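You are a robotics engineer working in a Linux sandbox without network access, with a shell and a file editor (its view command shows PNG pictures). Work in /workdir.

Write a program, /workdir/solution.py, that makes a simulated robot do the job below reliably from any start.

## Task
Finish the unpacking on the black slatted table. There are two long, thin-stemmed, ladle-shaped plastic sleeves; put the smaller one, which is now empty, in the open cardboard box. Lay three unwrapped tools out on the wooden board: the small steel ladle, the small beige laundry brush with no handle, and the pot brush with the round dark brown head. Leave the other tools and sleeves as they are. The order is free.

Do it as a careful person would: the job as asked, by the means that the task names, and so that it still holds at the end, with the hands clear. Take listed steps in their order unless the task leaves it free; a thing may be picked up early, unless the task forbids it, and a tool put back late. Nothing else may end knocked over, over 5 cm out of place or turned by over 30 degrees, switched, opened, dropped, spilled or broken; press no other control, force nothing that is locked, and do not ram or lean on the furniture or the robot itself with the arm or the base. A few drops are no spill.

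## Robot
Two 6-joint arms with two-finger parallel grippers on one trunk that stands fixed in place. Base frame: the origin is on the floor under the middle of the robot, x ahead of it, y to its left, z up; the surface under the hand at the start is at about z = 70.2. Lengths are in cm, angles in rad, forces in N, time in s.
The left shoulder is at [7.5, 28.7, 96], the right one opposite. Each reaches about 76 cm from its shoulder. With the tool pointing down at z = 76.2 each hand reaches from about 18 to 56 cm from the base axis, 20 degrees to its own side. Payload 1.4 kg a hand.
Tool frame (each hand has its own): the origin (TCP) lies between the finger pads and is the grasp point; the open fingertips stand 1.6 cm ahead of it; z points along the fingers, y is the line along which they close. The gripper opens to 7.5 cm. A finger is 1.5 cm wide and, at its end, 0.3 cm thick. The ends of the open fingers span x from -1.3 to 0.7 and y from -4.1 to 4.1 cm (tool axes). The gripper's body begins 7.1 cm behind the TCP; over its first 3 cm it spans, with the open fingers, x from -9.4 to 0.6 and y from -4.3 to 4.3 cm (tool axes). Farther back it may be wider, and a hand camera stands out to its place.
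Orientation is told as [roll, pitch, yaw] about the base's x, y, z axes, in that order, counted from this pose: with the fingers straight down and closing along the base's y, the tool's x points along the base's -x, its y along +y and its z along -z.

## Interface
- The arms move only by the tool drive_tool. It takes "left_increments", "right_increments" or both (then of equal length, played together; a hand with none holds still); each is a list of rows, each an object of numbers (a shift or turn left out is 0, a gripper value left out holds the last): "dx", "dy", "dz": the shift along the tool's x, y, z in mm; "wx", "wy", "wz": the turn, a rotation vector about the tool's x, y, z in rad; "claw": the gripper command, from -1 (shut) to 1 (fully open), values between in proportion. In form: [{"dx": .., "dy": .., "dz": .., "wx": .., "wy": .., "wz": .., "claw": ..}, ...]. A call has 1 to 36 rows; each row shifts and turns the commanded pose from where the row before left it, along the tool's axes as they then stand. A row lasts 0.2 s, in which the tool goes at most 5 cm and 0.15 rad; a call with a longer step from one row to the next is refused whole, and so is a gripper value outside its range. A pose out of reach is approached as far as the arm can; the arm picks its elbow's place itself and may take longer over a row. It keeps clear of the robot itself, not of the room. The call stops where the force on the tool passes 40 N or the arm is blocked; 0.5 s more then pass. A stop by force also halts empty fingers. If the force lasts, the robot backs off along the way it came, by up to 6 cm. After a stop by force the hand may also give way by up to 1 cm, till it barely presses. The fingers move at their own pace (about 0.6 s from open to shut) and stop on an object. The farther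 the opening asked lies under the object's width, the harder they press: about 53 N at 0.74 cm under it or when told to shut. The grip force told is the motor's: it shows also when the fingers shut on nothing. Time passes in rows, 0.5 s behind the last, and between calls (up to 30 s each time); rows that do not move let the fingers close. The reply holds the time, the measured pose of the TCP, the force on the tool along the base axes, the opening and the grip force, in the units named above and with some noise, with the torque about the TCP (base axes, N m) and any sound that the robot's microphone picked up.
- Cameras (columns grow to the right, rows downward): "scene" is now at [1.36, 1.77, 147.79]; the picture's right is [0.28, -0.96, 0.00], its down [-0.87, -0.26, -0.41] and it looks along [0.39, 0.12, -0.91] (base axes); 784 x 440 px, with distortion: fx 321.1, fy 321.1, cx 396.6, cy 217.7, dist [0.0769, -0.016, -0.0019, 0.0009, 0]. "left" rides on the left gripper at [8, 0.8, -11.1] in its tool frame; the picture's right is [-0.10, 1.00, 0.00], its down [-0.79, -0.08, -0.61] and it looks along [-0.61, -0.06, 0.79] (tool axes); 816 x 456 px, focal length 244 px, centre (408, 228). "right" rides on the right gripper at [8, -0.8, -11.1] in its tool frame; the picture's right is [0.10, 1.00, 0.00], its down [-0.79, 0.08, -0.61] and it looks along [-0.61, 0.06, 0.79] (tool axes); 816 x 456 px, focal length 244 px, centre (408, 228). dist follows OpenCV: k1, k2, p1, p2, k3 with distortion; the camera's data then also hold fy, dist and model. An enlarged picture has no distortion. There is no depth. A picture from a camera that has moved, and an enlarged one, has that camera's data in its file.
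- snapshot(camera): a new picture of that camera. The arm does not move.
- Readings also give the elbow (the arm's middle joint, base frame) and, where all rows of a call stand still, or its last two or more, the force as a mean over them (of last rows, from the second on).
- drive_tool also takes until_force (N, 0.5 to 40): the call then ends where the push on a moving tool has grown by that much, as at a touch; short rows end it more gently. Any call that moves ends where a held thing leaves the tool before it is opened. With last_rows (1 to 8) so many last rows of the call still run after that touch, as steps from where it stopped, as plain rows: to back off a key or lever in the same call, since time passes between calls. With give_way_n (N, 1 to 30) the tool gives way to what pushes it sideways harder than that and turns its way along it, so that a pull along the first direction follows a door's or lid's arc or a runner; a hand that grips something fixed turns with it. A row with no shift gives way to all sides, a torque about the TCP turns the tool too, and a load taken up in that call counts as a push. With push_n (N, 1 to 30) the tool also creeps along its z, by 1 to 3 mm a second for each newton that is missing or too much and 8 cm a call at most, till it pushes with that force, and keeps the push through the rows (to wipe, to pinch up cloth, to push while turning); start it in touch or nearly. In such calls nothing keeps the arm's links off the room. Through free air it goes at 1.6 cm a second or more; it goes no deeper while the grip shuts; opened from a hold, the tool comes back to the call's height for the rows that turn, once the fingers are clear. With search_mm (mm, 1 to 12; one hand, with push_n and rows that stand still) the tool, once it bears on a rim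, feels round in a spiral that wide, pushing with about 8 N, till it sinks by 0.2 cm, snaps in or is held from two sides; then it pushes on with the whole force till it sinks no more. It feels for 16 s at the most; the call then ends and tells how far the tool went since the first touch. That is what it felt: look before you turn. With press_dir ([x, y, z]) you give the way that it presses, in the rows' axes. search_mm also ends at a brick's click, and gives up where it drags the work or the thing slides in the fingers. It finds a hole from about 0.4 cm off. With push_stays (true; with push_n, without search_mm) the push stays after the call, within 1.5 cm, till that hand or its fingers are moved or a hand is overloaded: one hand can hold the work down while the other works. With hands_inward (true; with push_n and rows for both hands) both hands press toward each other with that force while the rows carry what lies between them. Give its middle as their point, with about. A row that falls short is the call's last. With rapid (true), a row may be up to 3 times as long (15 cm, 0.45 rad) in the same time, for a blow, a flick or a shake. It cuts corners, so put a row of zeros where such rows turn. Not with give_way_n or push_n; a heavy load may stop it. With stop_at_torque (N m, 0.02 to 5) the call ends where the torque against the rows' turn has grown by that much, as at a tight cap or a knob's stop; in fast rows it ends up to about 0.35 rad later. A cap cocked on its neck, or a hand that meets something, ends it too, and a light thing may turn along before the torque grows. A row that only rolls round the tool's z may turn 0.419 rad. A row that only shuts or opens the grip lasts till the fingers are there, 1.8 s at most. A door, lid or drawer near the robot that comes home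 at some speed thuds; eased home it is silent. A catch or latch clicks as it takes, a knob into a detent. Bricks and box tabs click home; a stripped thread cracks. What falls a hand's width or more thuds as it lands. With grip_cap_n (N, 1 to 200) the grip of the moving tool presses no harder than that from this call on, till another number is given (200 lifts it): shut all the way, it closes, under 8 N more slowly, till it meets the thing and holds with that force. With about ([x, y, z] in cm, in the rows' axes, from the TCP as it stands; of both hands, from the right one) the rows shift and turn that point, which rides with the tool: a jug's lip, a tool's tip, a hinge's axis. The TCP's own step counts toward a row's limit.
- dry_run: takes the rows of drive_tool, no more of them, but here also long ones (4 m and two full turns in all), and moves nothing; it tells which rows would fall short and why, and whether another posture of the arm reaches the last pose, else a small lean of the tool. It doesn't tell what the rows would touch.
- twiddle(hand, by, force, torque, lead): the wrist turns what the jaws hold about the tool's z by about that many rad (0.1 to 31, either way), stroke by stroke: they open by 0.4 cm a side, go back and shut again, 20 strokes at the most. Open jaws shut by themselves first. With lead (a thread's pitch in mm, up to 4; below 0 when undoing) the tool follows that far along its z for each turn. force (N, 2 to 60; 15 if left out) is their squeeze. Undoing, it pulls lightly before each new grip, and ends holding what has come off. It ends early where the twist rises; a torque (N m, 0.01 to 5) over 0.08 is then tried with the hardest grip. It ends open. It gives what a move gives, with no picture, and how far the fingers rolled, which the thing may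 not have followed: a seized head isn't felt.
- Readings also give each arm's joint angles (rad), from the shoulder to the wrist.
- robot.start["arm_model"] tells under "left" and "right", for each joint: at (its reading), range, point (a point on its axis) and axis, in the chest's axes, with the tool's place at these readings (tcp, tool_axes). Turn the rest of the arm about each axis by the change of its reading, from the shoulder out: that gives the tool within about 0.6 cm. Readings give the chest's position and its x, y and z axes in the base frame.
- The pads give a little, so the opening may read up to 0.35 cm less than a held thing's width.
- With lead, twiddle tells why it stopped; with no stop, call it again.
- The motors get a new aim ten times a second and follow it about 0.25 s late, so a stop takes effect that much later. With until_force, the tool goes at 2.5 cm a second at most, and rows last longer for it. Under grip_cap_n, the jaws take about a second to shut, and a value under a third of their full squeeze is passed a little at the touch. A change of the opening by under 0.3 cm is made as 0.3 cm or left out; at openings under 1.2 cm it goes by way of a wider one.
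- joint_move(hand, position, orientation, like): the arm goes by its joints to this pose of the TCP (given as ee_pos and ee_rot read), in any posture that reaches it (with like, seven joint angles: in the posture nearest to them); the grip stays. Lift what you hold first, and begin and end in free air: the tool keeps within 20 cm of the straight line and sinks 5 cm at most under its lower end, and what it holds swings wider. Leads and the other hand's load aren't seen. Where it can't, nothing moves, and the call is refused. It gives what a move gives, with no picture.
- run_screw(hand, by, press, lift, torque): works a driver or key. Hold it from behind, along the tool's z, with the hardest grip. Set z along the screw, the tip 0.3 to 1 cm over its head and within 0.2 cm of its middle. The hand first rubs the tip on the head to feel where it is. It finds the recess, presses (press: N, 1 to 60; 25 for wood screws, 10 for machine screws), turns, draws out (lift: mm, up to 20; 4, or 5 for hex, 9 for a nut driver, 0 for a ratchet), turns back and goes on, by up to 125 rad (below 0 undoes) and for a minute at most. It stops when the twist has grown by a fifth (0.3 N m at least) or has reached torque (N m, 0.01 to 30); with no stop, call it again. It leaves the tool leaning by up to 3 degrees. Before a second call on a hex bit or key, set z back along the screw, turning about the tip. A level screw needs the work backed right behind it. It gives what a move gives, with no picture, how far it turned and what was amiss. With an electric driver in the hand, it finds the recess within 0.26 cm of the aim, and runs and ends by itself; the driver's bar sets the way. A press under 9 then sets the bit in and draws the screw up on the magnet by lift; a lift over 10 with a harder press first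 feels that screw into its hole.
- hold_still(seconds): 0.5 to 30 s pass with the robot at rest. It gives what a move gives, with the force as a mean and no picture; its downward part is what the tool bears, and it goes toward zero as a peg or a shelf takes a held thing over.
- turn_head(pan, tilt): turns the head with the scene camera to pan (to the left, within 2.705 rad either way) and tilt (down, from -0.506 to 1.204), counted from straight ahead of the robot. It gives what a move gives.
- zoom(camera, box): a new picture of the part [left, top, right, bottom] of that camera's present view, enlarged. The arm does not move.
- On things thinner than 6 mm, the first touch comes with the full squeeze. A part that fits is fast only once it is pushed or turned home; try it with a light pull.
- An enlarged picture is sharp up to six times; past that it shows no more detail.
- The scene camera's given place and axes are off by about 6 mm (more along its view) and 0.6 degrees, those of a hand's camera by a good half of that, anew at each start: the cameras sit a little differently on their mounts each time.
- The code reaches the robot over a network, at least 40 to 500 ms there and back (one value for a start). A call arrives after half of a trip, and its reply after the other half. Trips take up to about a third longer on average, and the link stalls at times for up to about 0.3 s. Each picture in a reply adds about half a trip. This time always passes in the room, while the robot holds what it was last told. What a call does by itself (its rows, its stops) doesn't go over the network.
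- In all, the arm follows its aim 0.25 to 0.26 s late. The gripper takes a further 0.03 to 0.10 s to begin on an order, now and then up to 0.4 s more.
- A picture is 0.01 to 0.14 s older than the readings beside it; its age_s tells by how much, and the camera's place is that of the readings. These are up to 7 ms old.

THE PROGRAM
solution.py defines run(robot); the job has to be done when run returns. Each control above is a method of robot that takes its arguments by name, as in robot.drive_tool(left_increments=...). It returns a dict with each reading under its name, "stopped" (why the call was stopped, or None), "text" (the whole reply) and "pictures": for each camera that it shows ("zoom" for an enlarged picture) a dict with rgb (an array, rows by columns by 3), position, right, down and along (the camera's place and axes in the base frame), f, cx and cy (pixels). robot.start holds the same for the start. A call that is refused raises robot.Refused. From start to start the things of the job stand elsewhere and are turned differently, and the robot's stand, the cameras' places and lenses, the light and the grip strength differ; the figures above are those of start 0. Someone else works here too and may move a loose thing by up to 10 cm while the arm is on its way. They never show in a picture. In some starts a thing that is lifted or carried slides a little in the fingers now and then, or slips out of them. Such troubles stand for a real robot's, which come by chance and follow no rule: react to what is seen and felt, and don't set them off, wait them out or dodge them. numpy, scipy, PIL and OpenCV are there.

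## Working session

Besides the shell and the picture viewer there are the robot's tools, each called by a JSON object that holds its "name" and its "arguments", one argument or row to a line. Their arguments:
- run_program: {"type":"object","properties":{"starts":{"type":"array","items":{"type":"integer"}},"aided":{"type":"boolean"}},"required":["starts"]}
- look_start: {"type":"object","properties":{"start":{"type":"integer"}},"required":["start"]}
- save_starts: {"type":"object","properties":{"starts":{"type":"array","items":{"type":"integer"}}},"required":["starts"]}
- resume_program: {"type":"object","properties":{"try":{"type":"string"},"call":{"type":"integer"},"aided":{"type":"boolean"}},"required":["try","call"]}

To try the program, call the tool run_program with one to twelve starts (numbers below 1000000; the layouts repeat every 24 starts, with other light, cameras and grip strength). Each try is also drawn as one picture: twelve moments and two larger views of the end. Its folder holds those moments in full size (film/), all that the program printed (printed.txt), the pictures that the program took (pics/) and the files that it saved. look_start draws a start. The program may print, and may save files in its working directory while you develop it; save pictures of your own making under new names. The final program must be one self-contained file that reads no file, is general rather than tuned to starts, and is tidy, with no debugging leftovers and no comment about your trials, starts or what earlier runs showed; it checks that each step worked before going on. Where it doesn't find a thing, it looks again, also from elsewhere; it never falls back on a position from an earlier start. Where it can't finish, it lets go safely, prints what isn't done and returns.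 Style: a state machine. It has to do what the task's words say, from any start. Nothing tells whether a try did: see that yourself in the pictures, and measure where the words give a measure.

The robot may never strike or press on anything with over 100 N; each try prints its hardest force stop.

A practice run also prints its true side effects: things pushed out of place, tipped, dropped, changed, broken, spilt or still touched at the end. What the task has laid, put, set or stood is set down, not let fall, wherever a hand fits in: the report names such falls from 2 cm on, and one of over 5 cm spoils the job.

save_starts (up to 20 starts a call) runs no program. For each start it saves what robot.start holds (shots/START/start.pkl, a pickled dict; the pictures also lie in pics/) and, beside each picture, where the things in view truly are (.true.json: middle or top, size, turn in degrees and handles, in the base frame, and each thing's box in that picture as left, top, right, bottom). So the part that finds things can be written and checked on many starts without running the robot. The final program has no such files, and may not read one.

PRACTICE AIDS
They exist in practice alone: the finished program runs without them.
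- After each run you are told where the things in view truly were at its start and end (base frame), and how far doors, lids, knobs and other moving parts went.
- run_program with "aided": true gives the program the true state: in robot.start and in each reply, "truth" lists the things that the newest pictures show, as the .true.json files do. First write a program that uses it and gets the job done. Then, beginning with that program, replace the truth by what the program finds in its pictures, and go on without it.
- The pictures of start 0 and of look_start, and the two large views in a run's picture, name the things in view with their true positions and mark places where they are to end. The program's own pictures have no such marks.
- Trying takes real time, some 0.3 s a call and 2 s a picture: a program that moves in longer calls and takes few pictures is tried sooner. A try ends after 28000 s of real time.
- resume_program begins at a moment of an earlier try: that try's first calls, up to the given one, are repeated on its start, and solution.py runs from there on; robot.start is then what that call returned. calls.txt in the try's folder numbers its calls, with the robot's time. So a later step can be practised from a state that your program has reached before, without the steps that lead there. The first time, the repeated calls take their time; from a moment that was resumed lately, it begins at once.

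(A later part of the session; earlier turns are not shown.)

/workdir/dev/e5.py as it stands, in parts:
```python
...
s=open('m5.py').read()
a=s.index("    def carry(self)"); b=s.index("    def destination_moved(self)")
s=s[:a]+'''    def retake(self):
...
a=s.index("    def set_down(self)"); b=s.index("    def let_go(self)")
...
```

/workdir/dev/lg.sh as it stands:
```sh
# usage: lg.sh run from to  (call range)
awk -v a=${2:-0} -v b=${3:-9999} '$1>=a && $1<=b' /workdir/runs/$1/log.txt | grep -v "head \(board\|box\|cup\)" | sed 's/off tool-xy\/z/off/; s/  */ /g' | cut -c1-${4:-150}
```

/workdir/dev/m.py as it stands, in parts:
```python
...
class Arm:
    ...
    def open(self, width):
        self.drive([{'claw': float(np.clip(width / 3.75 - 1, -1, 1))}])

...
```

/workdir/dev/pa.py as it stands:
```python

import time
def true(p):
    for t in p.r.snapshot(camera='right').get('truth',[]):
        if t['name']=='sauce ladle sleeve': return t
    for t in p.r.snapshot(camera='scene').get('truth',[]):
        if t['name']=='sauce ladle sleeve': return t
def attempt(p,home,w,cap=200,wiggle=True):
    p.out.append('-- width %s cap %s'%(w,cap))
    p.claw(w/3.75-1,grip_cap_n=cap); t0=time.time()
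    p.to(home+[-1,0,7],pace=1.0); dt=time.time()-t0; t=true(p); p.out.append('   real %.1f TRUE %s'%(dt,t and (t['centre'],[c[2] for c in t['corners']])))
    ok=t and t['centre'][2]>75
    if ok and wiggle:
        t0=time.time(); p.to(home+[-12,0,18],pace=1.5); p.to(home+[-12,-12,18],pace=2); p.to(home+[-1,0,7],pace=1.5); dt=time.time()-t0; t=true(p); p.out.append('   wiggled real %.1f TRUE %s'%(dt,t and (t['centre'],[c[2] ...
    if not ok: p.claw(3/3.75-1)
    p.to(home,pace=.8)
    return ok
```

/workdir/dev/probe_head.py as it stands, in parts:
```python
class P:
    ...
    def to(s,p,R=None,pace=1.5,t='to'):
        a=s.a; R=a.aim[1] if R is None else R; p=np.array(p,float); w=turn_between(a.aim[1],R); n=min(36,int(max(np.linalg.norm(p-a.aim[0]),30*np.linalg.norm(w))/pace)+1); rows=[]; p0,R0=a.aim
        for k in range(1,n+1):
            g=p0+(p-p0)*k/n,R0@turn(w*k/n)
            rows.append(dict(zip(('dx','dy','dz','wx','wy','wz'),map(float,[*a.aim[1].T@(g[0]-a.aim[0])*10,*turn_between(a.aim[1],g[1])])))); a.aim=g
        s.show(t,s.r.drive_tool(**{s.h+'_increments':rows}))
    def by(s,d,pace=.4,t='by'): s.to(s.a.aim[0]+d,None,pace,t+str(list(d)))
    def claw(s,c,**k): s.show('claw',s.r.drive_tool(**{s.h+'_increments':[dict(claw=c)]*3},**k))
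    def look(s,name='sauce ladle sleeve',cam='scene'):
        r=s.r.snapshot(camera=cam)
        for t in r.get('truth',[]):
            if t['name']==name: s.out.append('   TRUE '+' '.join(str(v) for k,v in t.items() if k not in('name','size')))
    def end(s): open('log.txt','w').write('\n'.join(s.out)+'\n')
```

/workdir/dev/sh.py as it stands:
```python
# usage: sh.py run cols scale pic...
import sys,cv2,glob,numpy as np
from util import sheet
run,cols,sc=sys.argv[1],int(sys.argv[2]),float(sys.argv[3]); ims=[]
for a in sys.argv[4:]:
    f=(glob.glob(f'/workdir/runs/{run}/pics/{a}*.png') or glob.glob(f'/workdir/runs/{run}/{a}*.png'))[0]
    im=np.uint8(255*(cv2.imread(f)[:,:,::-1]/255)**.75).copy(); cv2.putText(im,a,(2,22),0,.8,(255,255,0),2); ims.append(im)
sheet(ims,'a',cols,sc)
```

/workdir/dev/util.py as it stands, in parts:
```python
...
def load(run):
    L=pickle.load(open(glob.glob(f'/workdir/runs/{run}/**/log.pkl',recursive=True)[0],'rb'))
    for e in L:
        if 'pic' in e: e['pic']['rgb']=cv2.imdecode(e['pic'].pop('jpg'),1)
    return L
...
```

```bash
cd /workdir; cut -c1-170 runs/036_start15/log.txt | sed 's/  */ /g; s/lag \[[^]]*\]//'; ls runs/036_start15/pics; cd dev; python3 sh.py 036_start15 2 0.8 $(ls ../runs/036_start15/pics | grep right.png | tail -4 | sed 's/.png//')
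```

```text
229.5 start [53.6 -7.9 72.2] off [0. 0. 0.] F [-3.6, -2.6, 1.6]  sp 5.0 op 4.57 0.1 
{'name': 'sauce ladle sleeve', 'centre': [54.9, -8.5, 70.9], 'corners': [[66.5, -8.9, 70.4], [66.4, -6.6, 70.4], [43.5, -5.6, 71.3], [44.0, -12.8, 72.4]], 'top_z': 73.5}
-- width 0.65 cap 200
231.6 claw [53.6 -7.9 72.2] off [ 0. -0. -0.1] F [-5.9, -3.4, 1.4]  sp 4.9 op 0.58 0.0 
233.7 to [52.6 -8.2 77.6] off [-0. -0.3 -1.3] F [3.9, 1.6, -2.2]  sp 5.1 op 0.58 0.0 
 real 8.3 TRUE ([54.4, -9.1, 71.1], [70.3, 71.0, 71.3, 70.3])
235.4 claw [52.4 -8.2 77.6] off [-0.2 -0.3 -1.2] F [5.8, 2.1, -1.2]  sp 5.2 op 2.95 0.1 
238.0 to [53.3 -8.1 72.1] off [-0.3 -0.2 0.3] F [-7.0, -2.0, 4.0]  sp 5.1 op 2.95 0.0 
-- width 0.5 cap 200
244.0 claw [53.6 -7.7 72.1] off [-0. 0.2 0.3] F [-3.6, -2.0, 3.2]  sp 4.9 op 0.54 0.0 
246.3 to [52.4 -8. 77.6] off [-0.1 -0.1 -1.3] F [3.8, 1.5, -2.4]  sp 5.2 op 0.54 0.1 
 real 8.6 TRUE ([54.1, -8.8, 71.1], [70.3, 70.4, 70.9, 71.3])
248.0 claw [52.3 -8.2 77.5] off [-0.3 -0.2 -1.3] F [4.5, 1.2, -1.0]  sp 5.2 op 3.02 0.0 
250.5 to [53.3 -8. 72.1] off [-0.3 -0.1 0.3] F [-5.0, -1.6, 3.7]  sp 5.0 op 3.02 0.1 
-- width 0.4 cap 200
252.1 claw [53.7 -7.9 72.1] off [0.1 0. 0.3] F [-5.3, -2.0, 1.8]  sp 4.9 op 0.36 0.4 
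254.4 to [52.5 -8.2 77.6] off [-0.1 -0.3 -1.2] F [2.8, 1.1, -2.0]  sp 5.2 op 0.36 0.1 
 real 8.8 TRUE ([53.6, -9.1, 71.2], [70.4, 70.3, 70.9, 71.3])
256.2 claw [52.4 -8.3 77.6] off [-0.2 -0.3 -1.2] F [-0.4, -0.4, -1.4]  sp 5.2 op 3.06 0.1 
258.6 to [53.3 -8. 72.1] off [-0.3 -0.1 0.3] F [-12.0, -4.7, 2.5]  sp 5.0 op 3.06 0.1 
-- width 0.3 cap 200
260.1 claw [53.5 -8. 72.1] off [-0.1 -0.1 0.3] F [-6.0, -3.1, 2.3]  sp 5.0 op 0.29 0.2 
262.3 to [52.6 -8.2 77.6] off [-0. -0.3 -1.2] F [4.6, 1.5, -1.4]  sp 5.2 op 0.29 0.1 
 real 12.1 TRUE ([53.6, -9.0, 75.4], [78.0, 78.4, 71.8, 71.1])
265.4 to [42. -8. 89.2] off [ 0.4 -0.1 -0.7] F [4.7, 1.6, -0.4]  sp 11.0 op 0.29 0.0 
267.6 to [ 41.5 -19.9 89.4] off [-0.1 -0. -0.5] F [5.2, 1.4, 1.5]  sp 15.4 op 0.29 0.1 
271.0 to [52.5 -8.2 78.8] off [-0.1 -0.3 -0.1] F [-7.9, -4.6, 0.9]  sp 5.6 op 0.29 0.0 
 wiggled real 12.7 TRUE ([51.9, -9.7, 71.2], [70.3, 71.0, 71.3, 70.3])
273.7 to [53.2 -8.1 72.1] off [-0.4 -0.2 0.3] F [-9.2, -3.2, 2.5]  sp 5.2 op 0.29 0.0 
148_right.json
148_right.png
151_right.json
151_right.png
157_right.json
157_right.png
162_right.json
162_right.png
168_right.json
168_right.png
172_right.json
172_right.png
```

View /workdir/pics/a.png

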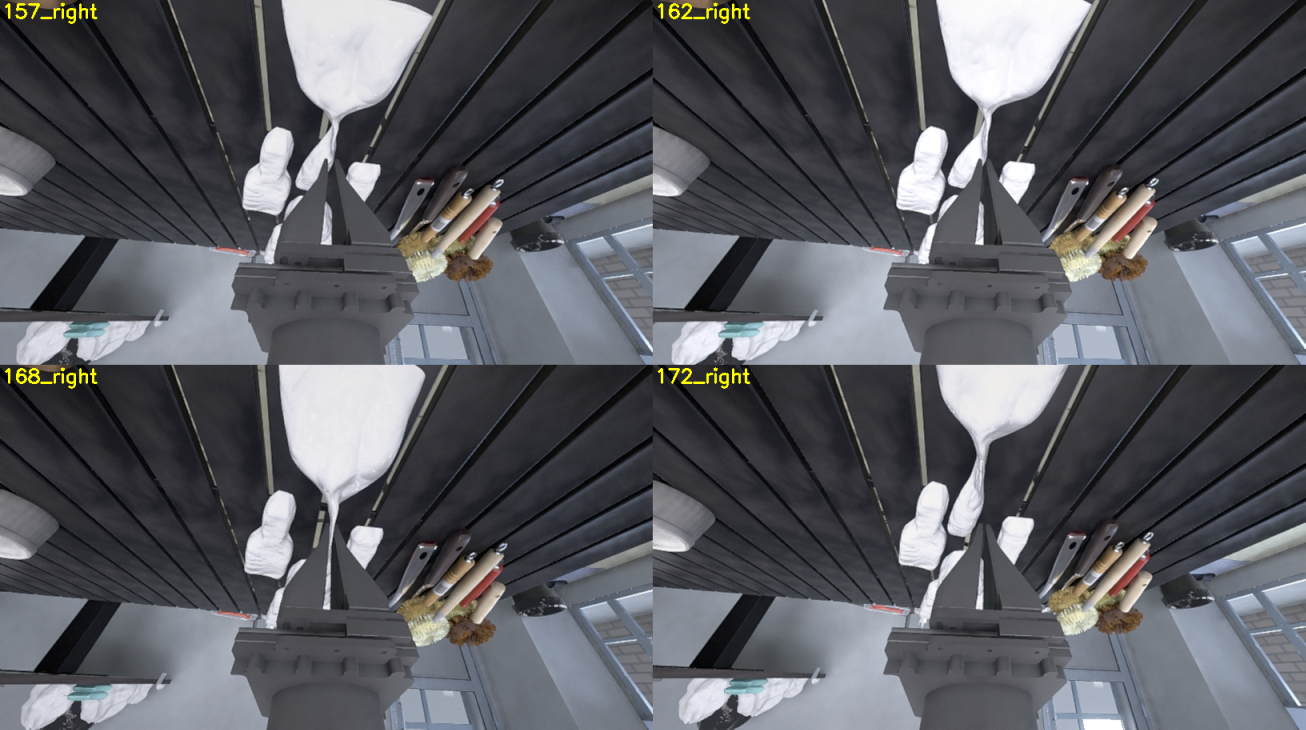

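```bash
cd /workdir/dev; cat > pb.py <<'E'
def run(robot):
    p=P(robot)
    try:
        home=p.a.aim[0].copy()+[0,0,-.4]
        for k,w in enumerate((.2,.2,.15,.15,.1,.1,.15,.2)):
            if attempt(p,home,w,wiggle=k in(0,2,4)): p.claw(3/3.75-1)
    finally: p.end()
E
cat m.py probe_head.py pa.py pb.py > ../solution.py
```

```text
(no output)
```

{"name": "resume_program", "arguments": {
  "try": "035_start15",
  "call": 122,
  "aided": true
}}

```text
start 15: the program ran to its end; ended at 320 s after 52 calls; force stops 0; side effects: none; picture: runs/037_start15/film.png
truly, at the start (base frame, cm): sauce ladle sleeve middle [54.9, -8.5, 70.9]; dispatch carton middle [29.7, 11.8, 76.7], turned -90.0 degrees; sauce ladle middle [23.5, -14.1, 70.6], turned -26.0 degrees; wooden board middle [35.0, -33.0, 71.3], turned 0.0 degrees; laundry brush middle [64.0, -34.0, 71.4], turned 79.0 degrees; coir pot brush middle [72.7, 22.1, 74.6], turned 16.0 degrees; paper cup middle [50.5, -45.0, 75.8], turned -90.0 degrees
truly, at the end (base frame, cm): sauce ladle sleeve middle [54.1, -9.6, 71.1]; dispatch carton middle [29.7, 11.8, 76.7], turned -90.0 degrees; sauce ladle middle [36.8, -27.8, 73.0], turned -7.0 degrees; wooden board middle [35.0, -33.0, 71.3], turned 0.0 degrees; laundry brush middle [28.9, -33.0, 73.6], turned -159.0 degrees; coir pot brush middle [72.7, 22.1, 74.6], turned 16.0 degrees; flat brush sleeve middle [62.8, -15.0, 71.0]; laundry brush sleeve middle [72.3, -8.9, 71.8]; ladle sleeve middle [74.9, -2.3, 71.1]; skimmer middle [74.2, 12.1, 71.3], turned 15.0 degrees; wok turner middle [77.0, 7.9, 71.1], turned 10.0 degrees; sisal pot brush middle [70.8, 13.4, 71.9], turned 9.0 degrees; nylon pot brush middle [69.8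, 14.8, 73.9], turned 4.0 degrees; shoe brush sleeve middle [87.8, -12.7, 71.4]; red-handled pot brush middle [70.6, 20.1, 71.6], turned 21.0 degrees; paper cup middle [50.5, -45.0, 75.8], turned -90.0 degrees
```

```bash
cd /workdir; cut -c1-170 runs/037_start15/log.txt | sed 's/  */ /g; s/lag \[[^]]*\]//; s/ sp [0-9.]*//' | grep -v "op [23]\.[0-9]"
```

```text
229.5 start [53.6 -7.9 72.2] off [0. 0. 0.] F [-3.6, -2.6, 1.6]  op 4.57 0.1 
-- width 0.2 cap 200
231.1 claw [53.6 -7.9 72.2] off [ 0. 0. -0.1] F [-5.5, -2.6, 1.6]  op 0.22 4.0 
233.2 to [52.5 -8.2 77.5] off [-0.1 -0.3 -1.3] F [6.9, 3.1, -2.7]  op 0.22 4.1 
 real 11.2 TRUE ([53.9, -9.4, 76.0], [74.6, 74.7, 76.1, 76.3])
236.3 to [42. -7.8 88.9] off [ 0.4 0.1 -0.9] F [2.3, 1.4, -1.0]  op 0.22 3.9 
238.4 to [ 41.6 -19.8 89.1] off [ 0. 0.1 -0.8] F [4.7, 2.2, 0.6]  op 0.22 3.9 
241.8 to [52.7 -8.1 78.6] off [ 0.1 -0.2 -0.2] F [-11.0, -6.9, 1.0]  op 0.22 4.4 
 wiggled real 42.5 TRUE ([54.2, -8.9, 77.0], [75.1, 75.5, 76.5, 76.3])
244.7 to [53.2 -8. 72.1] off [-0.4 -0.1 0.3] F [-7.6, -3.6, 3.1]  op 0.22 3.9 
-- width 0.2 cap 200
247.7 claw [53.6 -8.2 72.1] off [-0. -0.3 0.3] F [-4.4, -1.9, 3.3]  op 0.22 2.5 
250.0 to [52.5 -8.4 77.6] off [-0.1 -0.4 -1.3] F [3.5, 2.1, -2.2]  op 0.22 2.7 
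 real 16.9 TRUE ([53.8, -9.5, 75.9], [74.3, 74.6, 75.4, 75.0])
252.7 to [53.3 -8.2 72.1] off [-0.3 -0.2 0.3] F [-8.4, -2.8, 3.8]  op 0.22 2.5 
-- width 0.15 cap 200
255.9 claw [53.8 -8.4 72.1] off [ 0.2 -0.5 0.3] F [-2.6, -2.1, 2.8]  op 0.18 51.7 
258.2 to [52.6 -8.4 77.4] off [-0. -0.4 -1.4] F [3.1, 1.2, -2.1]  op 0.18 52.3 
 real 18.9 TRUE ([53.7, -9.4, 75.9], [74.6, 75.7, 75.2, 74.3])
261.3 to [41.9 -8. 89.1] off [ 0.3 -0. -0.7] F [4.7, 1.7, 0.9]  op 0.18 51.9 
263.4 to [ 41.5 -20. 89.2] off [-0.1 -0.1 -0.7] F [4.8, 1.6, 0.6]  op 0.18 51.9 
266.8 to [52.5 -8.1 78.7] off [-0.1 -0.2 -0.1] F [-7.8, -4.1, 0.3]  op 0.18 51.5 
 wiggled real 49.1 TRUE ([53.7, -9.5, 77.0], [75.2, 75.6, 76.1, 75.9])
269.5 to [53.2 -8. 72.1] off [-0.4 -0.1 0.2] F [-10.6, -3.8, 3.5]  op 0.18 51.8 
-- width 0.15 cap 200
272.5 claw [53.7 -8.2 72.1] off [ 0.1 -0.3 0.3] F [-2.6, -2.8, 2.7]  op 0.22 4.7 
274.7 to [52.4 -8.3 77.3] off [-0.2 -0.4 -1.5] F [4.9, 1.4, -2.0]  op 0.22 5.0 
 real 13.1 TRUE ([53.5, -9.1, 75.7], [73.9, 74.2, 74.4, 74.9])
277.4 to [53.3 -8. 72.1] off [-0.3 -0.1 0.3] F [-3.0, -1.8, 3.2]  op 0.22 4.9 
-- width 0.1 cap 200
280.4 claw [53.5 -7.9 72.1] off [-0.1 0. 0.3] F [-4.6, -1.6, 2.7]  op 0.18 52.3 
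282.7 to [52.4 -8.2 77.4] off [-0.2 -0.3 -1.4] F [6.0, 3.2, -2.7]  op 0.18 51.9 
 real 16.4 TRUE ([53.3, -9.4, 75.8], [73.7, 74.1, 74.6, 75.4])
285.8 to [41.8 -8. 89.1] off [ 0.2 -0.1 -0.7] F [4.8, 2.1, 0.5]  op 0.18 52.1 
287.9 to [ 41.4 -20. 89. ] off [-0.2 -0.1 -0.8] F [6.1, 3.7, 0.8]  op 0.18 52.2 
291.5 to [52.5 -8.3 78.7] off [-0.1 -0.4 -0.2] F [-9.5, -6.6, 1.1]  op 0.18 52.0 
 wiggled real 42.3 TRUE ([53.6, -9.6, 77.0], [75.1, 75.5, 75.0, 76.1])
294.2 to [53.2 -8.1 72.1] off [-0.4 -0.2 0.3] F [-7.2, -4.3, 3.1]  op 0.18 52.0 
-- width 0.1 cap 200
297.3 claw [53.3 -8.2 72.1] off [-0.3 -0.3 0.3] F [-1.7, -1.5, 2.7]  op 0.18 51.4 
299.6 to [52.4 -8.4 77.5] off [-0.2 -0.5 -1.3] F [4.8, 2.1, -1.7]  op 0.18 52.3 
 real 14.8 TRUE ([53.3, -9.6, 75.9], [74.0, 74.3, 74.5, 75.4])
302.3 to [53.2 -8.2 72.1] off [-0.4 -0.3 0.3] F [-2.6, -1.8, 3.0]  op 0.18 52.5 
-- width 0.15 cap 200
305.2 claw [53.6 -8.5 72.2] off [ 0. -0.6 0.3] F [-0.4, -0.9, 3.0]  op 0.22 5.2 
307.5 to [52.1 -8.6 77.3] off [-0.5 -0.7 -1.5] F [1.4, 0.0, -1.7]  op 0.22 4.6 
 real 14.7 TRUE ([52.9, -9.6, 75.7], [73.9, 74.1, 74.6, 75.5])
310.2 to [53.2 -8.3 72.1] off [-0.4 -0.4 0.3] F [-7.3, -3.2, 3.4]  op 0.22 5.1 
-- width 0.2 cap 200
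313.1 claw [53.4 -8.9 72.1] off [-0.2 -0.9 0.3] F [-6.8, -3.8, 3.2]  op 0.22 2.1 
315.4 to [52.4 -8.5 77.6] off [-0.2 -0.6 -1.3] F [6.2, 2.9, -2.8]  op 0.22 2.2 
 real 14.2 TRUE ([53.2, -9.5, 75.8], [74.2, 74.4, 74.6, 75.1])
318.1 to [53.2 -8.3 72.1] off [-0.3 -0.4 0.3] F [-7.0, -3.0, 2.1]  op 0.22 2.2 
```

```bash
cd /workdir/dev; cat > pb.py <<'E'
def jog(p,t):
    p.out.append('-- '+t); t0=time.time(); p.a.aim=p.a.read; d=[0,0,4] if p.a.read[0][2]<91 else [0,0,-4]
    p.by(d,pace=1.0); p.out.append('   real %.1f'%(time.time()-t0))
def run(robot):
    p=P(robot)
    try:
        p.out.append(str(true(p)))
        jog(p,'as is'); jog(p,'as is')
        p.claw(-1,grip_cap_n=200); jog(p,'full'); jog(p,'full')
        p.claw(-1,grip_cap_n=1); jog(p,'cap 1'); 
        p.claw(.2/3.75-1,grip_cap_n=200); jog(p,'0.2'); jog(p,'0.2')
        p.out.append(str(true(p)))
    finally: p.end()
E
cat m.py probe_head.py pa.py pb.py > ../solution.py
```

```text
(no output)
```

{"name": "resume_program", "arguments": {
  "try": "035_start15",
  "call": 128,
  "aided": true
}}

```text
start 15: the program ran to its end; ended at 269 s after 12 calls; force stops 5, the hardest at 40 N; side effects: sauce ladle sleeve is still touched; picture: runs/038_start15/film.png
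truly, at the start (base frame, cm): sauce ladle sleeve middle [54.9, -8.5, 70.9]; dispatch carton middle [29.7, 11.8, 76.7], turned -90.0 degrees; sauce ladle middle [23.5, -14.1, 70.6], turned -26.0 degrees; wooden board middle [35.0, -33.0, 71.3], turned 0.0 degrees; laundry brush middle [64.0, -34.0, 71.4], turned 79.0 degrees; coir pot brush middle [72.7, 22.1, 74.6], turned 16.0 degrees; paper cup middle [50.5, -45.0, 75.8], turned -90.0 degrees
truly, at the end (base frame, cm): sauce ladle sleeve middle [32.6, 11.5, 86.4]; dispatch carton middle [29.7, 11.8, 76.7], turned -90.0 degrees; wooden board middle [35.0, -33.0, 71.3], turned 0.0 degrees; coir pot brush middle [72.7, 22.1, 74.6], turned 16.0 degrees; skimmer middle [74.2, 12.1, 71.3], turned 15.0 degrees; nylon pot brush middle [69.8, 14.8, 73.9], turned 4.0 degrees; flat brush sleeve middle [62.8, -15.0, 71.0]
```

```bash
cd /workdir; cut -c1-230 runs/038_start15/log.txt | sed 's/  */ /g; s/ sp [0-9.]*//'
```

```text
253.4 start [31.8 14.8 86.6] off [0. 0. 0.] F [-0.6, -2.2, 1.7] lag [ 0 1 -1 2 0 -1] op 0.18 17.2 stopped in row 20
{'name': 'sauce ladle sleeve', 'centre': [33.6, 14.6, 84.0], 'corners': [[37.1, 22.9, 80.2], [36.3, 22.7, 80.9], [27.8, 5.9, 83.3], [35.7, 5.4, 83.2]], 'top_z': 87.0}
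-- as is
255.3 by[0, 0, 4] [31.7 14.1 87.1] off [-0.2 -0.7 -3.6] F [-10.5, -15.1, -10.4] lag [ 2 -28 -89 81 11 1] op 0.18 16.3 
 real 25.2
-- as is
256.8 by[0, 0, 4] [31.6 13.7 87.3] off [-0.1 -0.4 -3.7] F [0.5, 1.6, 0.2] lag [ 0 -30 -93 99 10 -1] op 0.18 16.7 stopped in row 4 
 real 19.9
258.0 claw [31.6 13.7 87.3] off [-0. -0. -0.] F [0.0, 2.1, -0.2] lag [ 0 0 -2 0 1 -1] op 0.18 17.1 
-- full
259.7 by[0, 0, 4] [31.4 12.9 87.8] off [-0.2 -0.8 -3.5] F [-14.4, -23.5, -15.7] lag [ 0 -20 -98 82 10 2] op 0.18 16.4 
 real 22.8
-- full
260.9 by[0, 0, 4] [31.4 12.7 88. ] off [ 0. -0.2 -3.8] F [0.6, 2.4, 0.4] lag [ 0 -24 -110 120 6 1] op 0.18 16.9 stopped in row 3 
 real 16.8
262.1 claw [31.4 12.7 88. ] off [-0. -0. -0.] F [1.2, 1.6, 0.2] lag [ 1 -1 1 0 -1 -1] op 0.18 16.8 
-- cap 1
263.9 by[0, 0, 4] [31.3 12.2 88.3] off [-0.1 -0.5 -3.7] F [-0.6, 0.3, -0.2] lag [ 1 -19 -112 104 8 3] op 0.18 16.8 stopped in row 5 
 real 20.7
265.2 claw [31.2 12.2 88.3] off [-0.1 0. -0. ] F [0.2, 0.7, -0.6] lag [-2 -1 -1 -2 0 -1] op 0.22 2.1 
-- 0.2
266.8 by[0, 0, 4] [31.1 11.8 88.6] off [-0.1 -0.4 -3.7] F [2.0, 2.2, 0.9] lag [ 1 -15 -119 113 8 1] op 0.22 2.5 stopped in row 5 
 real 21.0
-- 0.2
268.6 by[0, 0, 4] [31. 11.4 88.9] off [-0.1 -0.5 -3.6] F [1.4, 1.8, -0.2] lag [ 1 -10 -123 111 7 2] op 0.22 1.9 stopped in row 5 
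 real 22.4
{'name': 'sauce ladle sleeve', 'centre': [32.6, 11.5, 86.4], 'corners': [[37.1, 19.4, 82.2], [34.6, 20.4, 83.4], [27.4, 2.3, 86.1], [34.9, 2.1, 85.9]], 'top_z': 89.7}
```

```bash
cd /workdir/dev; grep -n " 190.9 s" ../runs/029_start9/calls.txt; head -3 ../runs/031_start9/calls.txt; cat > pb.py <<'E'
def run(robot):
    p=P(robot)
    try:
        home=p.a.aim[0].copy()+[0,0,-.4]
        for k,w in enumerate([0]*8):
            if attempt(p,home,w,cap=3,wiggle=k in(0,2,4)): p.claw(3/3.75-1)
    finally: p.end()
E
cat m.py probe_head.py pa.py pb.py > ../solution.py
```

```text
106:106 190.9 s drive_tool
1 5.0 s drive_tool
2 8.7 s drive_tool
3 10.1 s turn_head
```

{"name": "resume_program", "arguments": {
  "try": "035_start15",
  "call": 122,
  "aided": true
}}

```text
start 15: the program ran to its end; ended at 334 s after 52 calls; force stops 0; side effects: sauce ladle sleeve is still touched; picture: runs/039_start15/film.png
truly, at the start (base frame, cm): sauce ladle sleeve middle [54.9, -8.5, 70.9]; dispatch carton middle [29.7, 11.8, 76.7], turned -90.0 degrees; sauce ladle middle [23.5, -14.1, 70.6], turned -26.0 degrees; wooden board middle [35.0, -33.0, 71.3], turned 0.0 degrees; laundry brush middle [64.0, -34.0, 71.4], turned 79.0 degrees; coir pot brush middle [72.7, 22.1, 74.6], turned 16.0 degrees; paper cup middle [50.5, -45.0, 75.8], turned -90.0 degrees
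truly, at the end (base frame, cm): sauce ladle sleeve middle [51.3, -10.2, 71.2]; dispatch carton middle [29.7, 11.8, 76.7], turned -90.0 degrees; sauce ladle middle [36.8, -27.8, 73.0], turned -7.0 degrees; wooden board middle [35.0, -33.0, 71.3], turned 0.0 degrees; laundry brush middle [28.9, -33.0, 73.6], turned -159.0 degrees; coir pot brush middle [72.7, 22.1, 74.6], turned 16.0 degrees; flat brush sleeve middle [62.8, -15.0, 71.0]; laundry brush sleeve middle [72.3, -8.9, 71.8]; ladle sleeve middle [74.9, -2.3, 71.1]; skimmer middle [74.2, 12.1, 71.3], turned 15.0 degrees; wok turner middle [77.0, 7.9, 71.1], turned 10.0 degrees; sisal pot brush middle [70.8, 13.4, 71.9], turned 9.0 degrees; nylon pot brush middle [69.8, 14.8, 73.9], turned 4.0 degrees; shoe brush sleeve middle [87.8, -12.7, 71.4]; paper cup middle [50.5, -45.0, 75.8], turned -90.0 degrees; red-handled pot brush middle [70.6, 20.1, 71.6], turned 21.0 degrees
```

```bash
cd /workdir; cut -c1-170 runs/039_start15/log.txt | sed 's/  */ /g; s/lag \[[^]]*\]//; s/ sp [0-9.]*//' | grep "claw.*op 0\|real\|stopped" | cut -c1-110
```

```text
233.3 claw [53.8 -7.8 72.2] off [ 0.2 0.1 -0.1] F [-0.6, -0.2, 0.7]  op 0.18 16.3 
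 real 14.4 TRUE ([53.9, -8.7, 75.9], [74.4, 74.8, 75.6, 74.9])
 wiggled real 37.4 TRUE ([54.2, -8.4, 77.1], [75.6, 76.1, 76.3, 75.4])
251.6 claw [53.9 -7.9 72.1] off [0.3 0. 0.3] F [2.6, 0.2, 2.7]  op 0.18 6.3 
 real 26.7 TRUE ([53.4, -8.7, 76.3], [75.2, 75.2, 75.7, 75.1])
261.4 claw [54. -8. 72.2] off [ 0.4 -0. 0.3] F [-3.7, -1.3, 2.3]  op 0.18 5.9 
 real 29.5 TRUE ([53.1, -8.8, 76.0], [75.0, 75.5, 74.0, 74.9])
 wiggled real 94.3 TRUE ([53.1, -8.5, 77.1], [76.4, 76.7, 74.2, 76.3])
279.9 claw [53.6 -8.1 72.1] off [ 0. -0.2 0.3] F [-0.9, -0.9, 1.3]  op 0.18 5.9 
 real 28.2 TRUE ([52.2, -9.0, 75.9], [75.0, 75.3, 75.0, 74.9])
289.9 claw [53.8 -8.1 72.2] off [ 0.2 -0.2 0.3] F [3.7, 0.7, 2.7]  op 0.18 6.8 
 real 33.8 TRUE ([51.6, -9.0, 75.8], [74.9, 75.0, 75.8, 73.9])
 wiggled real 119.6 TRUE ([52.7, -10.2, 76.5], [76.2, 76.4, 73.9, 74.8])
308.1 claw [53.8 -8.1 72.1] off [ 0.2 -0.2 0.3] F [3.2, 1.3, 3.2]  op 0.18 6.5 
 real 19.9 TRUE ([52.3, -10.8, 75.2], [75.2, 75.2, 71.6, 72.5])
317.3 claw [53.7 -8.2 72.1] off [ 0.1 -0.3 0.3] F [0.8, 0.1, 2.6]  op 0.18 18.1 
 real 17.3 TRUE ([51.5, -10.1, 75.0], [75.0, 75.1, 71.0, 71.5])
327.4 claw [53.6 -7.9 72.1] off [-0. -0. 0.3] F [-5.2, -2.5, 2.6]  op 0.22 6.9 
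 real 12.9 TRUE ([51.3, -9.9, 75.1], [75.1, 75.3, 71.0, 71.2])
```

```bash
cd /workdir/dev; cat > pb.py <<'E'
def run(robot):
    p=P(robot)
    try:
        home=p.a.aim[0].copy()
        for k,w in enumerate((.2,.2,.2,.2,.1,.1,.1,.2)):
            t=time.time(); p.out.append('-- w %s'%w)
            p.to(home,pace=.5)
            p.claw(w/3.75-1,grip_cap_n=200); t=time.time()
            p.by([-3,-3,4],pace=1.2); p.out.append('real %.0f'%(time.time()-t)); p.look(cam='right')
            p.to(home+[0,0,.3],pace=.5)
            p.claw(0.2)
    finally: p.end()
E
cat m.py probe_head.py pa.py pb.py > ../solution.py
```

```text
(no output)
```

{"name": "resume_program", "arguments": {
  "try": "029_start9",
  "call": 106,
  "aided": true
}}

```text
start 9: the program ran to its end; ended at 267 s after 48 calls; force stops 0; side effects: none; picture: runs/040_start9/film.png
truly, at the start (base frame, cm): sauce ladle sleeve middle [54.9, 1.5, 70.9]; dispatch carton middle [28.2, 16.5, 76.7], turned -95.0 degrees; sauce ladle middle [35.5, -8.4, 70.8], turned 171.0 degrees; wooden board middle [35.0, -23.0, 71.3], turned 0.0 degrees; laundry brush middle [56.4, -15.2, 71.4], turned 170.0 degrees; coir pot brush middle [72.7, 32.1, 74.6], turned 16.0 degrees; paper cup middle [50.5, -35.0, 75.8], turned -90.0 degrees
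truly, at the end (base frame, cm): sauce ladle sleeve middle [54.8, 0.3, 71.1]; dispatch carton middle [28.2, 16.5, 76.7], turned -95.0 degrees; sauce ladle middle [35.9, -18.5, 73.0], turned -172.0 degrees; wooden board middle [35.7, -22.8, 71.3], turned 0.0 degrees; coir pot brush middle [72.7, 32.1, 74.6], turned 16.0 degrees; flat brush sleeve middle [62.8, -5.0, 71.0]; laundry brush sleeve middle [72.3, 1.1, 71.8]; ladle sleeve middle [74.9, 7.7, 71.1]; skimmer middle [74.2, 22.2, 71.3], turned 15.0 degrees; wok turner middle [77.0, 17.9, 71.1], turned 10.0 degrees; sisal pot brush middle [70.8, 23.4, 71.9], turned 9.0 degrees; nylon pot brush middle [69.8, 24.8, 73.9], turned 4.0 degrees; paper cup middle [50.5, -35.0, 75.8], turned -90.0 degrees; shoe brush sleeve middle [87.8, -2.7, 71.4]; red-handled pot brush middle [70.6, 30.1, 71.6], turned 21.0 degrees; oil dish middle [63.5, -36.5, 72.5], turned -90.0 degrees
```

```bash
cd /workdir; cut -c1-170 runs/040_start9/log.txt | sed 's/  */ /g; s/lag \[[^]]*\]//; s/ sp [0-9.]*//' | grep "claw.*op 0\|real\|stopped\|TRUE" | cut -c1-110 | sed 's/\[\[.*//'
```

```text
193.3 claw [53.3 3.5 72.9] off [-0.2 -0.1 -0. ] F [-0.5, -1.2, 1.6]  op 0.23 1.3 
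real 14
 TRUE [51.6, -1.6, 73.7] 
202.7 claw [53.1 3.6 73. ] off [-0.4 0. -0. ] F [3.6, 3.7, 2.2]  op 0.22 3.1 
real 29
 TRUE [51.4, -1.7, 73.8] 
215.7 claw [53. 3. 72.9] off [-0.6 -0.5 -0.1] F [-3.9, -3.4, 2.8]  op 0.23 0.3 
real 21
 TRUE [51.6, -1.8, 73.7] 
225.7 claw [53. 3.4 72.9] off [-0.5 -0.1 -0. ] F [1.1, 1.4, -0.7]  op 0.2 3.5 stopped in row 1 
real 19
 TRUE [51.5, -1.7, 74.3] 
234.2 claw [53.3 3.4 73.7] off [-0.2 -0.1 0.8] F [-2.4, 0.1, 1.8]  op 0.17 51.9 
real 26
 TRUE [51.9, -1.8, 74.0] 
242.9 claw [53.1 3.5 73.4] off [-0.4 -0. 0.5] F [1.6, 1.0, 0.2]  op 0.17 50.9 
real 27
 TRUE [52.0, -1.6, 74.6] 
251.7 claw [53. 3.3 73.1] off [-0.5 -0.3 0.1] F [0.8, 1.0, -0.1]  op 0.17 54.1 
real 21
 TRUE [52.1, -1.6, 74.5] 
260.4 claw [53.4 3.4 74.1] off [-0.1 -0.1 1.1] F [-0.2, -0.1, 1.1]  op 0.22 0.3 
real 17
 TRUE [52.3, -1.4, 73.8] 
```

```bash
cd /workdir/dev; grep -H TEXT ../runs/03[45]_*/log.txt ../runs/029_*/log.txt | cut -c9-230; sh lg.sh 035_start19 74 81 | cut -c1-170; python3 -c "
import pickle;s=pickle.load(open('../shots/0/start.pkl','rb'));print([j['range'] for j in s['arm_model']['right']['joints']] if 'joints' in s['arm_model']['right'] else s['arm_model']['right']); print(list(s))"; grep -h "real" ../runs/03[45]_*/log.txt | awk '{printf "%s/%s ", $2,$4}'
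```

```text
035_start19/log.txt: 79 162.7 TEXT right hand out of reach, approached as far as the arm can: row 1 (row 1: the arm can't take that pose from this posture; short by 0.0 cm and 0.052 rad)
035_start19/log.txt: 97 200.4 TEXT right hand out of reach, approached as far as the arm can: row 19 (row 19: joint 4 at its end (1 is at the shoulder); short by 0.6 cm and 0.017 rad)
035_start19/log.txt: 98 201.3 TEXT right hand out of reach, approached as far as the arm can: row 1 (row 1: the arm can't take that pose from this posture; short by 0.8 cm and 0.017 rad)
029_start5/log.txt: 45 103.9 TEXT right hand out of reach, approached as far as the arm can: row 1 (row 1: the arm can't take that pose from this posture; short by 0.0 cm and 0.052 rad)
029_start5/log.txt:152 287.4 TEXT left hand out of reach, approached as far as the arm can: row 1 (row 1: the arm can't take that pose from this posture; short by 0.0 cm and 0.052 rad)
029_start6/log.txt:138 277.2 TEXT left hand out of reach, approached as far as the arm can: row 1 (row 1: the arm can't take that pose from this posture; short by 0.0 cm and 0.052 rad)
 76 158.8 settle [37.3 -39.4 74.2] off [-0.79 0.11 0.28] rot [-0.1 0.9 0.1] lag [-2.0 0.2 1.9]
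 78 160.1 moved#26 board stays 0.60 [0.6] err [0.3 -1.1 -0.1]
 79 162.7 TEXT right hand out of reach, approached as far as the arm can: row 1 (row 1: the arm can't take that pose from this posture; short by 0.0 c
 80 164.5 SURVEY
{'at': [0.47159, 0.16162, 0.0, 1.47568, 1.49505, 1.56294, 0.4681], 'range': [[-2.58309, 3.01942], [-1.53589, 2.05949], [0.0, 0.0], [0.03491, 3.05433], [-1.53589, 1.53589], [0.03491, 3.10669], [-2.05949, 2.05949]], 'point': [[6.0, -30.0, -4.09], [7.78, -29.09, 0.0], [7.78, -29.09, 0.0], [11.56, -27.16, 26.06], [33.7, -15.87, 30.42], [37.28, -14.05, 23.05], [33.78, -15.81, 19.49]], 'axis': [[0.0, 0.0, 1.0], [-0.4542, 0.8909, 0.0], [0.0, 0.0, 0.0], [-0.4542, 0.8909, 0.0], [-0.4542, 0.8909, 0.0], [-0.8908, -0.4542, -0.0093], [0.0047, 0.0112, -0.9999]], 'slides': [False, False, False, False, False, False, False], 'tcp': [29.44, -15.68, 6.37], 'tool_axes': [[-1.0, -0.0035, -0.0048], [-0.0035, 0.9999, 0.0111], [0.0047, 0.0112, -0.9999]]}
['stopped', 'text', 'time', 'left_ee_pos', 'left_ee_rot', 'left_force', 'left_moment', 'left_opening', 'left_finger_force', 'left_joint angles', 'left_elbow', 'right_ee_pos', 'right_ee_rot', 'right_force', 'right_moment', 'right_opening', 'right_finger_force', 'right_joint angles', 'right_elbow', 'chest position', 'chest axes', 'head pan, tilt', 'pictures', 'arm_model']
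266.3/658 369.1/862 491.5/1000 441.2/933 338.8/876 340.5/877 415.4/911 367.1/910 344.1/791 372.2/2474 374.1/849 401.4/1141 354.2/806 441.7/938 463.1/968 365.0/781 
```

```bash
cd /workdir/dev; for r in 035_start21 034_start13 034_start17; do echo == $r; grep -E "plan|head box|moved.*box" ../runs/$r/log.txt | sed 's/  */ /g' | cut -c1-110; done; sh lg.sh 035_start21 0 999 | grep -A26 "plan sleeve" | grep -A8 SET_DOWN
```

```text
== 035_start21
 4 11.3 find#1 head box [0.8] [35.8 16.1 167.4 70.2] err [0.5 0.6 -0.6]
 16 38.2 find#3 head box [0.86] [36.6 16.1 167.4 70.2] err [1.3 0.6 -0.6]
 21 38.2 find#6 head box [0.85] [36.4 16.3 167.4 70.2] err [1.1 0.8 -0.6]
 21 38.2 plan laundry brush drag right merit 0.90 place 0.0 head -106 lean 28 -> [58.0 -31.0 105.3 70.2] cpu 1
 48 114.2 find#15 head box [0.85] [36.4 16.3 167.4 70.2] err [1.1 0.8 -0.6]
 48 114.2 plan laundry brush right merit 0.82 place 0.0 head 180 lean 20 -> [27.7 -33.0 77.6 72.4] cpu 0.3
 76 166.2 find#26 head box [0.85] [36.4 16.3 167.4 70.2] err [1.1 0.8 -0.6]
 76 166.2 plan ladle right merit 0.88 place 2.2 head 0 lean -20 -> [35.3 -27.5 -6.5 72.4] cpu 0.3
109 226.6 find#37 head box [0.85] [36.4 16.3 167.4 70.2] err [1.1 0.8 -0.6]
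109 226.6 plan sleeve right merit 0.43 place -2.0 head 0 lean 28 -> [39.1 15.7 1.7 70.8] cpu 0.3
126 270.6 moved#45 box stays 0.37 [0.38] err [1.1 0.8 -0.6]
135 286.7 moved#46 box stays 0.45 [0.46] err [1.1 0.8 -0.6]
144 302.5 find#48 head box [0.83] [36.6 18.0 168.4 70.2] err [1.1 0.8 0.4]
144 302.5 plan pot brush left merit 0.90 place -3.5 head 0 lean 50 -> [36.0 -17.0 0.0 70.2] cpu 0.6
180 383.8 find#58 head box [0.87] [35.6 18.0 169.4 70.2] err [1.1 0.7 -0.6]
180 383.8 plan pot brush right merit 0.99 place -3.5 head 0 lean 10 -> [37.6 -37.3 13.9 72.4] cpu 0.3
208 441.7 find#70 head box [0.87] [35.6 18.0 169.4 70.2] err [1.1 0.7 -0.6]
== 034_start13
 4 10.4 find#1 head box [0.81] [34.4 14.9 173.5 70.2] err [0.0 -0.1 -0.5]
 16 35.1 find#3 head box [0.9] [33.9 15.1 174.5 70.2] err [-0.5 0.1 0.5]
 21 35.1 find#6 head box [0.9] [34.5 14.9 174.3 70.2] err [0.1 -0.1 0.3]
 21 35.1 plan laundry brush right merit 0.40 place 0.0 head -11 lean 46 -> [28.6 -28.5 78.2 72.4] cpu 0.4
 42 97.2 find#15 head box [0.89] [34.7 14.9 174.3 70.2] err [0.3 -0.1 0.3]
 42 97.2 plan laundry brush right merit 0.40 place 0.0 head -11 lean 46 -> [28.6 -28.5 78.2 72.4] cpu 0.3
 70 138.0 find#24 head box [0.89] [34.5 14.9 174.3 70.2] err [0.1 -0.1 0.3]
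 70 138.0 plan laundry brush right merit 0.65 place 0.0 head 0 lean 50 -> [27.8 -24.8 71.2 72.4] cpu 0.3
 86 165.5 find#33 head box [0.89] [34.7 14.9 174.3 70.2] err [0.3 -0.1 0.3]
 86 165.5 plan laundry brush right merit 0.69 place 0.0 head 0 lean 46 -> [27.8 -24.8 71.2 72.4] cpu 0.3
112 212.7 find#42 head box [0.89] [34.5 14.9 174.3 70.2] err [0.1 -0.1 0.3]
112 212.7 plan laundry brush right merit 0.96 place 0.0 head 0 lean 0 -> [29.0 -28.4 -17.4 72.4] cpu 0.3
136 255.8 find#53 head box [0.89] [34.7 14.9 174.3 70.2] err [0.3 -0.1 0.3]
136 255.8 plan ladle right merit 0.84 place 2.2 head 0 lean -20 -> [36.0 -23.1 -6.2 72.4] cpu 0.3
165 303.9 find#64 head box [0.89] [34.5 14.9 174.3 70.2] err [0.1 -0.1 0.3]
165 303.9 plan sleeve right merit 0.52 place -0.8 head 0 lean 20 -> [36.0 14.8 8.6 70.8] cpu 0.0
184 343.7 moved#72 box stays 0.34 [0.4] err [0.1 -0.1 0.3]
193 357.1 moved#73 box stays 0.22 [0.28] err [0.1 -0.1 0.3]
202 372.3 find#75 head box [0.89] [34.4 16.4 176.3 70.2] err [0.2 0.0 0.3]
202 372.3 plan pot brush left merit 1.26 place -3.5 head 0 lean 41 -> [36.0 -11.0 0.0 70.2] cpu 3.4
237 443.2 find#85 head box [0.89] [34.4 16.4 176.3 70.2] err [0.2 0.0 0.3]
237 443.2 plan pot brush right merit 0.60 place -3.5 head 0 lean 10 -> [35.7 -32.4 14.6 72.4] cpu 0.8
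266 491.5 find#97 head box [0.9] [34.4 16.4 176.3 70.2] err [0.2 0.0 0.3]
== 034_start17
 4 8.8 find#1 head box [0.77] [31.3 11.8 90.2 70.2] err [1.6 -0.1 0.2]
 16 32.8 find#3 head box [0.77] [30.9 11.5 90.2 70.2] err [1.2 -0.3 0.2]
 21 32.8 find#6 head box [0.84] [29.9 12.0 89.9 70.2] err [0.2 0.2 -0.1]
 21 32.8 plan laundry brush right merit 0.82 place 0.0 head 180 lean 20 -> [27.4 -33.3 77.5 72.4] cpu 0.4
 25 69.3 plan laundry brush right merit 0.76 place 0.0 head 180 lean 28 -> [26.8 -33.0 104.0 72.4] cpu 0.4
 54 109.8 find#18 head box [0.83] [29.9 12.0 89.9 70.2] err [0.2 0.2 -0.1]
 54 109.8 plan ladle right merit 0.99 place 2.2 head 0 lean 10 -> [35.2 -27.8 -6.5 72.4] cpu 0.3
 85 156.2 find#30 head box [0.83] [29.9 12.0 89.9 70.2] err [0.2 0.2 -0.1]
 85 156.2 plan sleeve right merit 0.65 place -2.0 head 0 lean 10 -> [29.9 13.5 75.6 70.8] cpu 0.0
104 195.9 moved#39 box stays 0.35 [0.38] err [0.2 0.2 -0.1]
113 208.7 moved#40 box stays 0.32 [0.32] err [0.2 0.2 -0.1]
122 222.1 find#42 head box [0.85] [29.3 12.4 89.9 70.2] err [0.3 0.2 0.9]
122 222.1 plan pot brush left merit 1.47 place -3.5 head 0 lean 46 -> [38.0 -17.0 0.0 70.2] cpu 0.7
156 290.9 find#52 head box [0.86] [29.2 12.4 89.9 70.2] err [0.2 0.2 0.9]
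156 290.9 plan pot brush right merit 0.99 place -3.5 head 0 lean 10 -> [37.3 -34.1 -30.5 72.4] cpu 0.3
186 340.5 find#64 head box [0.85] [29.3 12.4 89.9 70.2] err [0.3 0.2 0.9]
126 270.6 SET_DOWN
127 273.8 settle [37.1 15.6 87.8] off [-0.38 -0.56 0.28] rot [-0.5 -0.1 0.2] lag [-0.1 -0.1 0.5]
129 280.2 settle [37.1 15.6 74.8] off [-0.10 -0.20 -0.54] rot [0.8 0.2 -0.2] lag [0.0 -0.1 0.3]
133 285.0 settle [37.1 15.6 72.5] off [0.23 0.27 0.37] rot [-0.5 -0.6 0.3] lag [0.8 1.0 1.9]
135 286.7 moved#46 box stays 0.45 [0.46] err [1.1 0.8 -0.6]
137 292.1 SURVEY
144 302.5 find#50 head sleeve [] [36.6 18.0 168.4 70.8] err [-3.3 -0.5 96.5]
144 302.5 find#51 head ladle [0.55] [34.9 -27.2 -5.5 72.4] err [-0.6 0.4 0.5]
144 302.5 find#52 head laundry brush [0.87] [28.1 -33.4 71.6 72.4] err [-0.0 0.2 -6.4]
```

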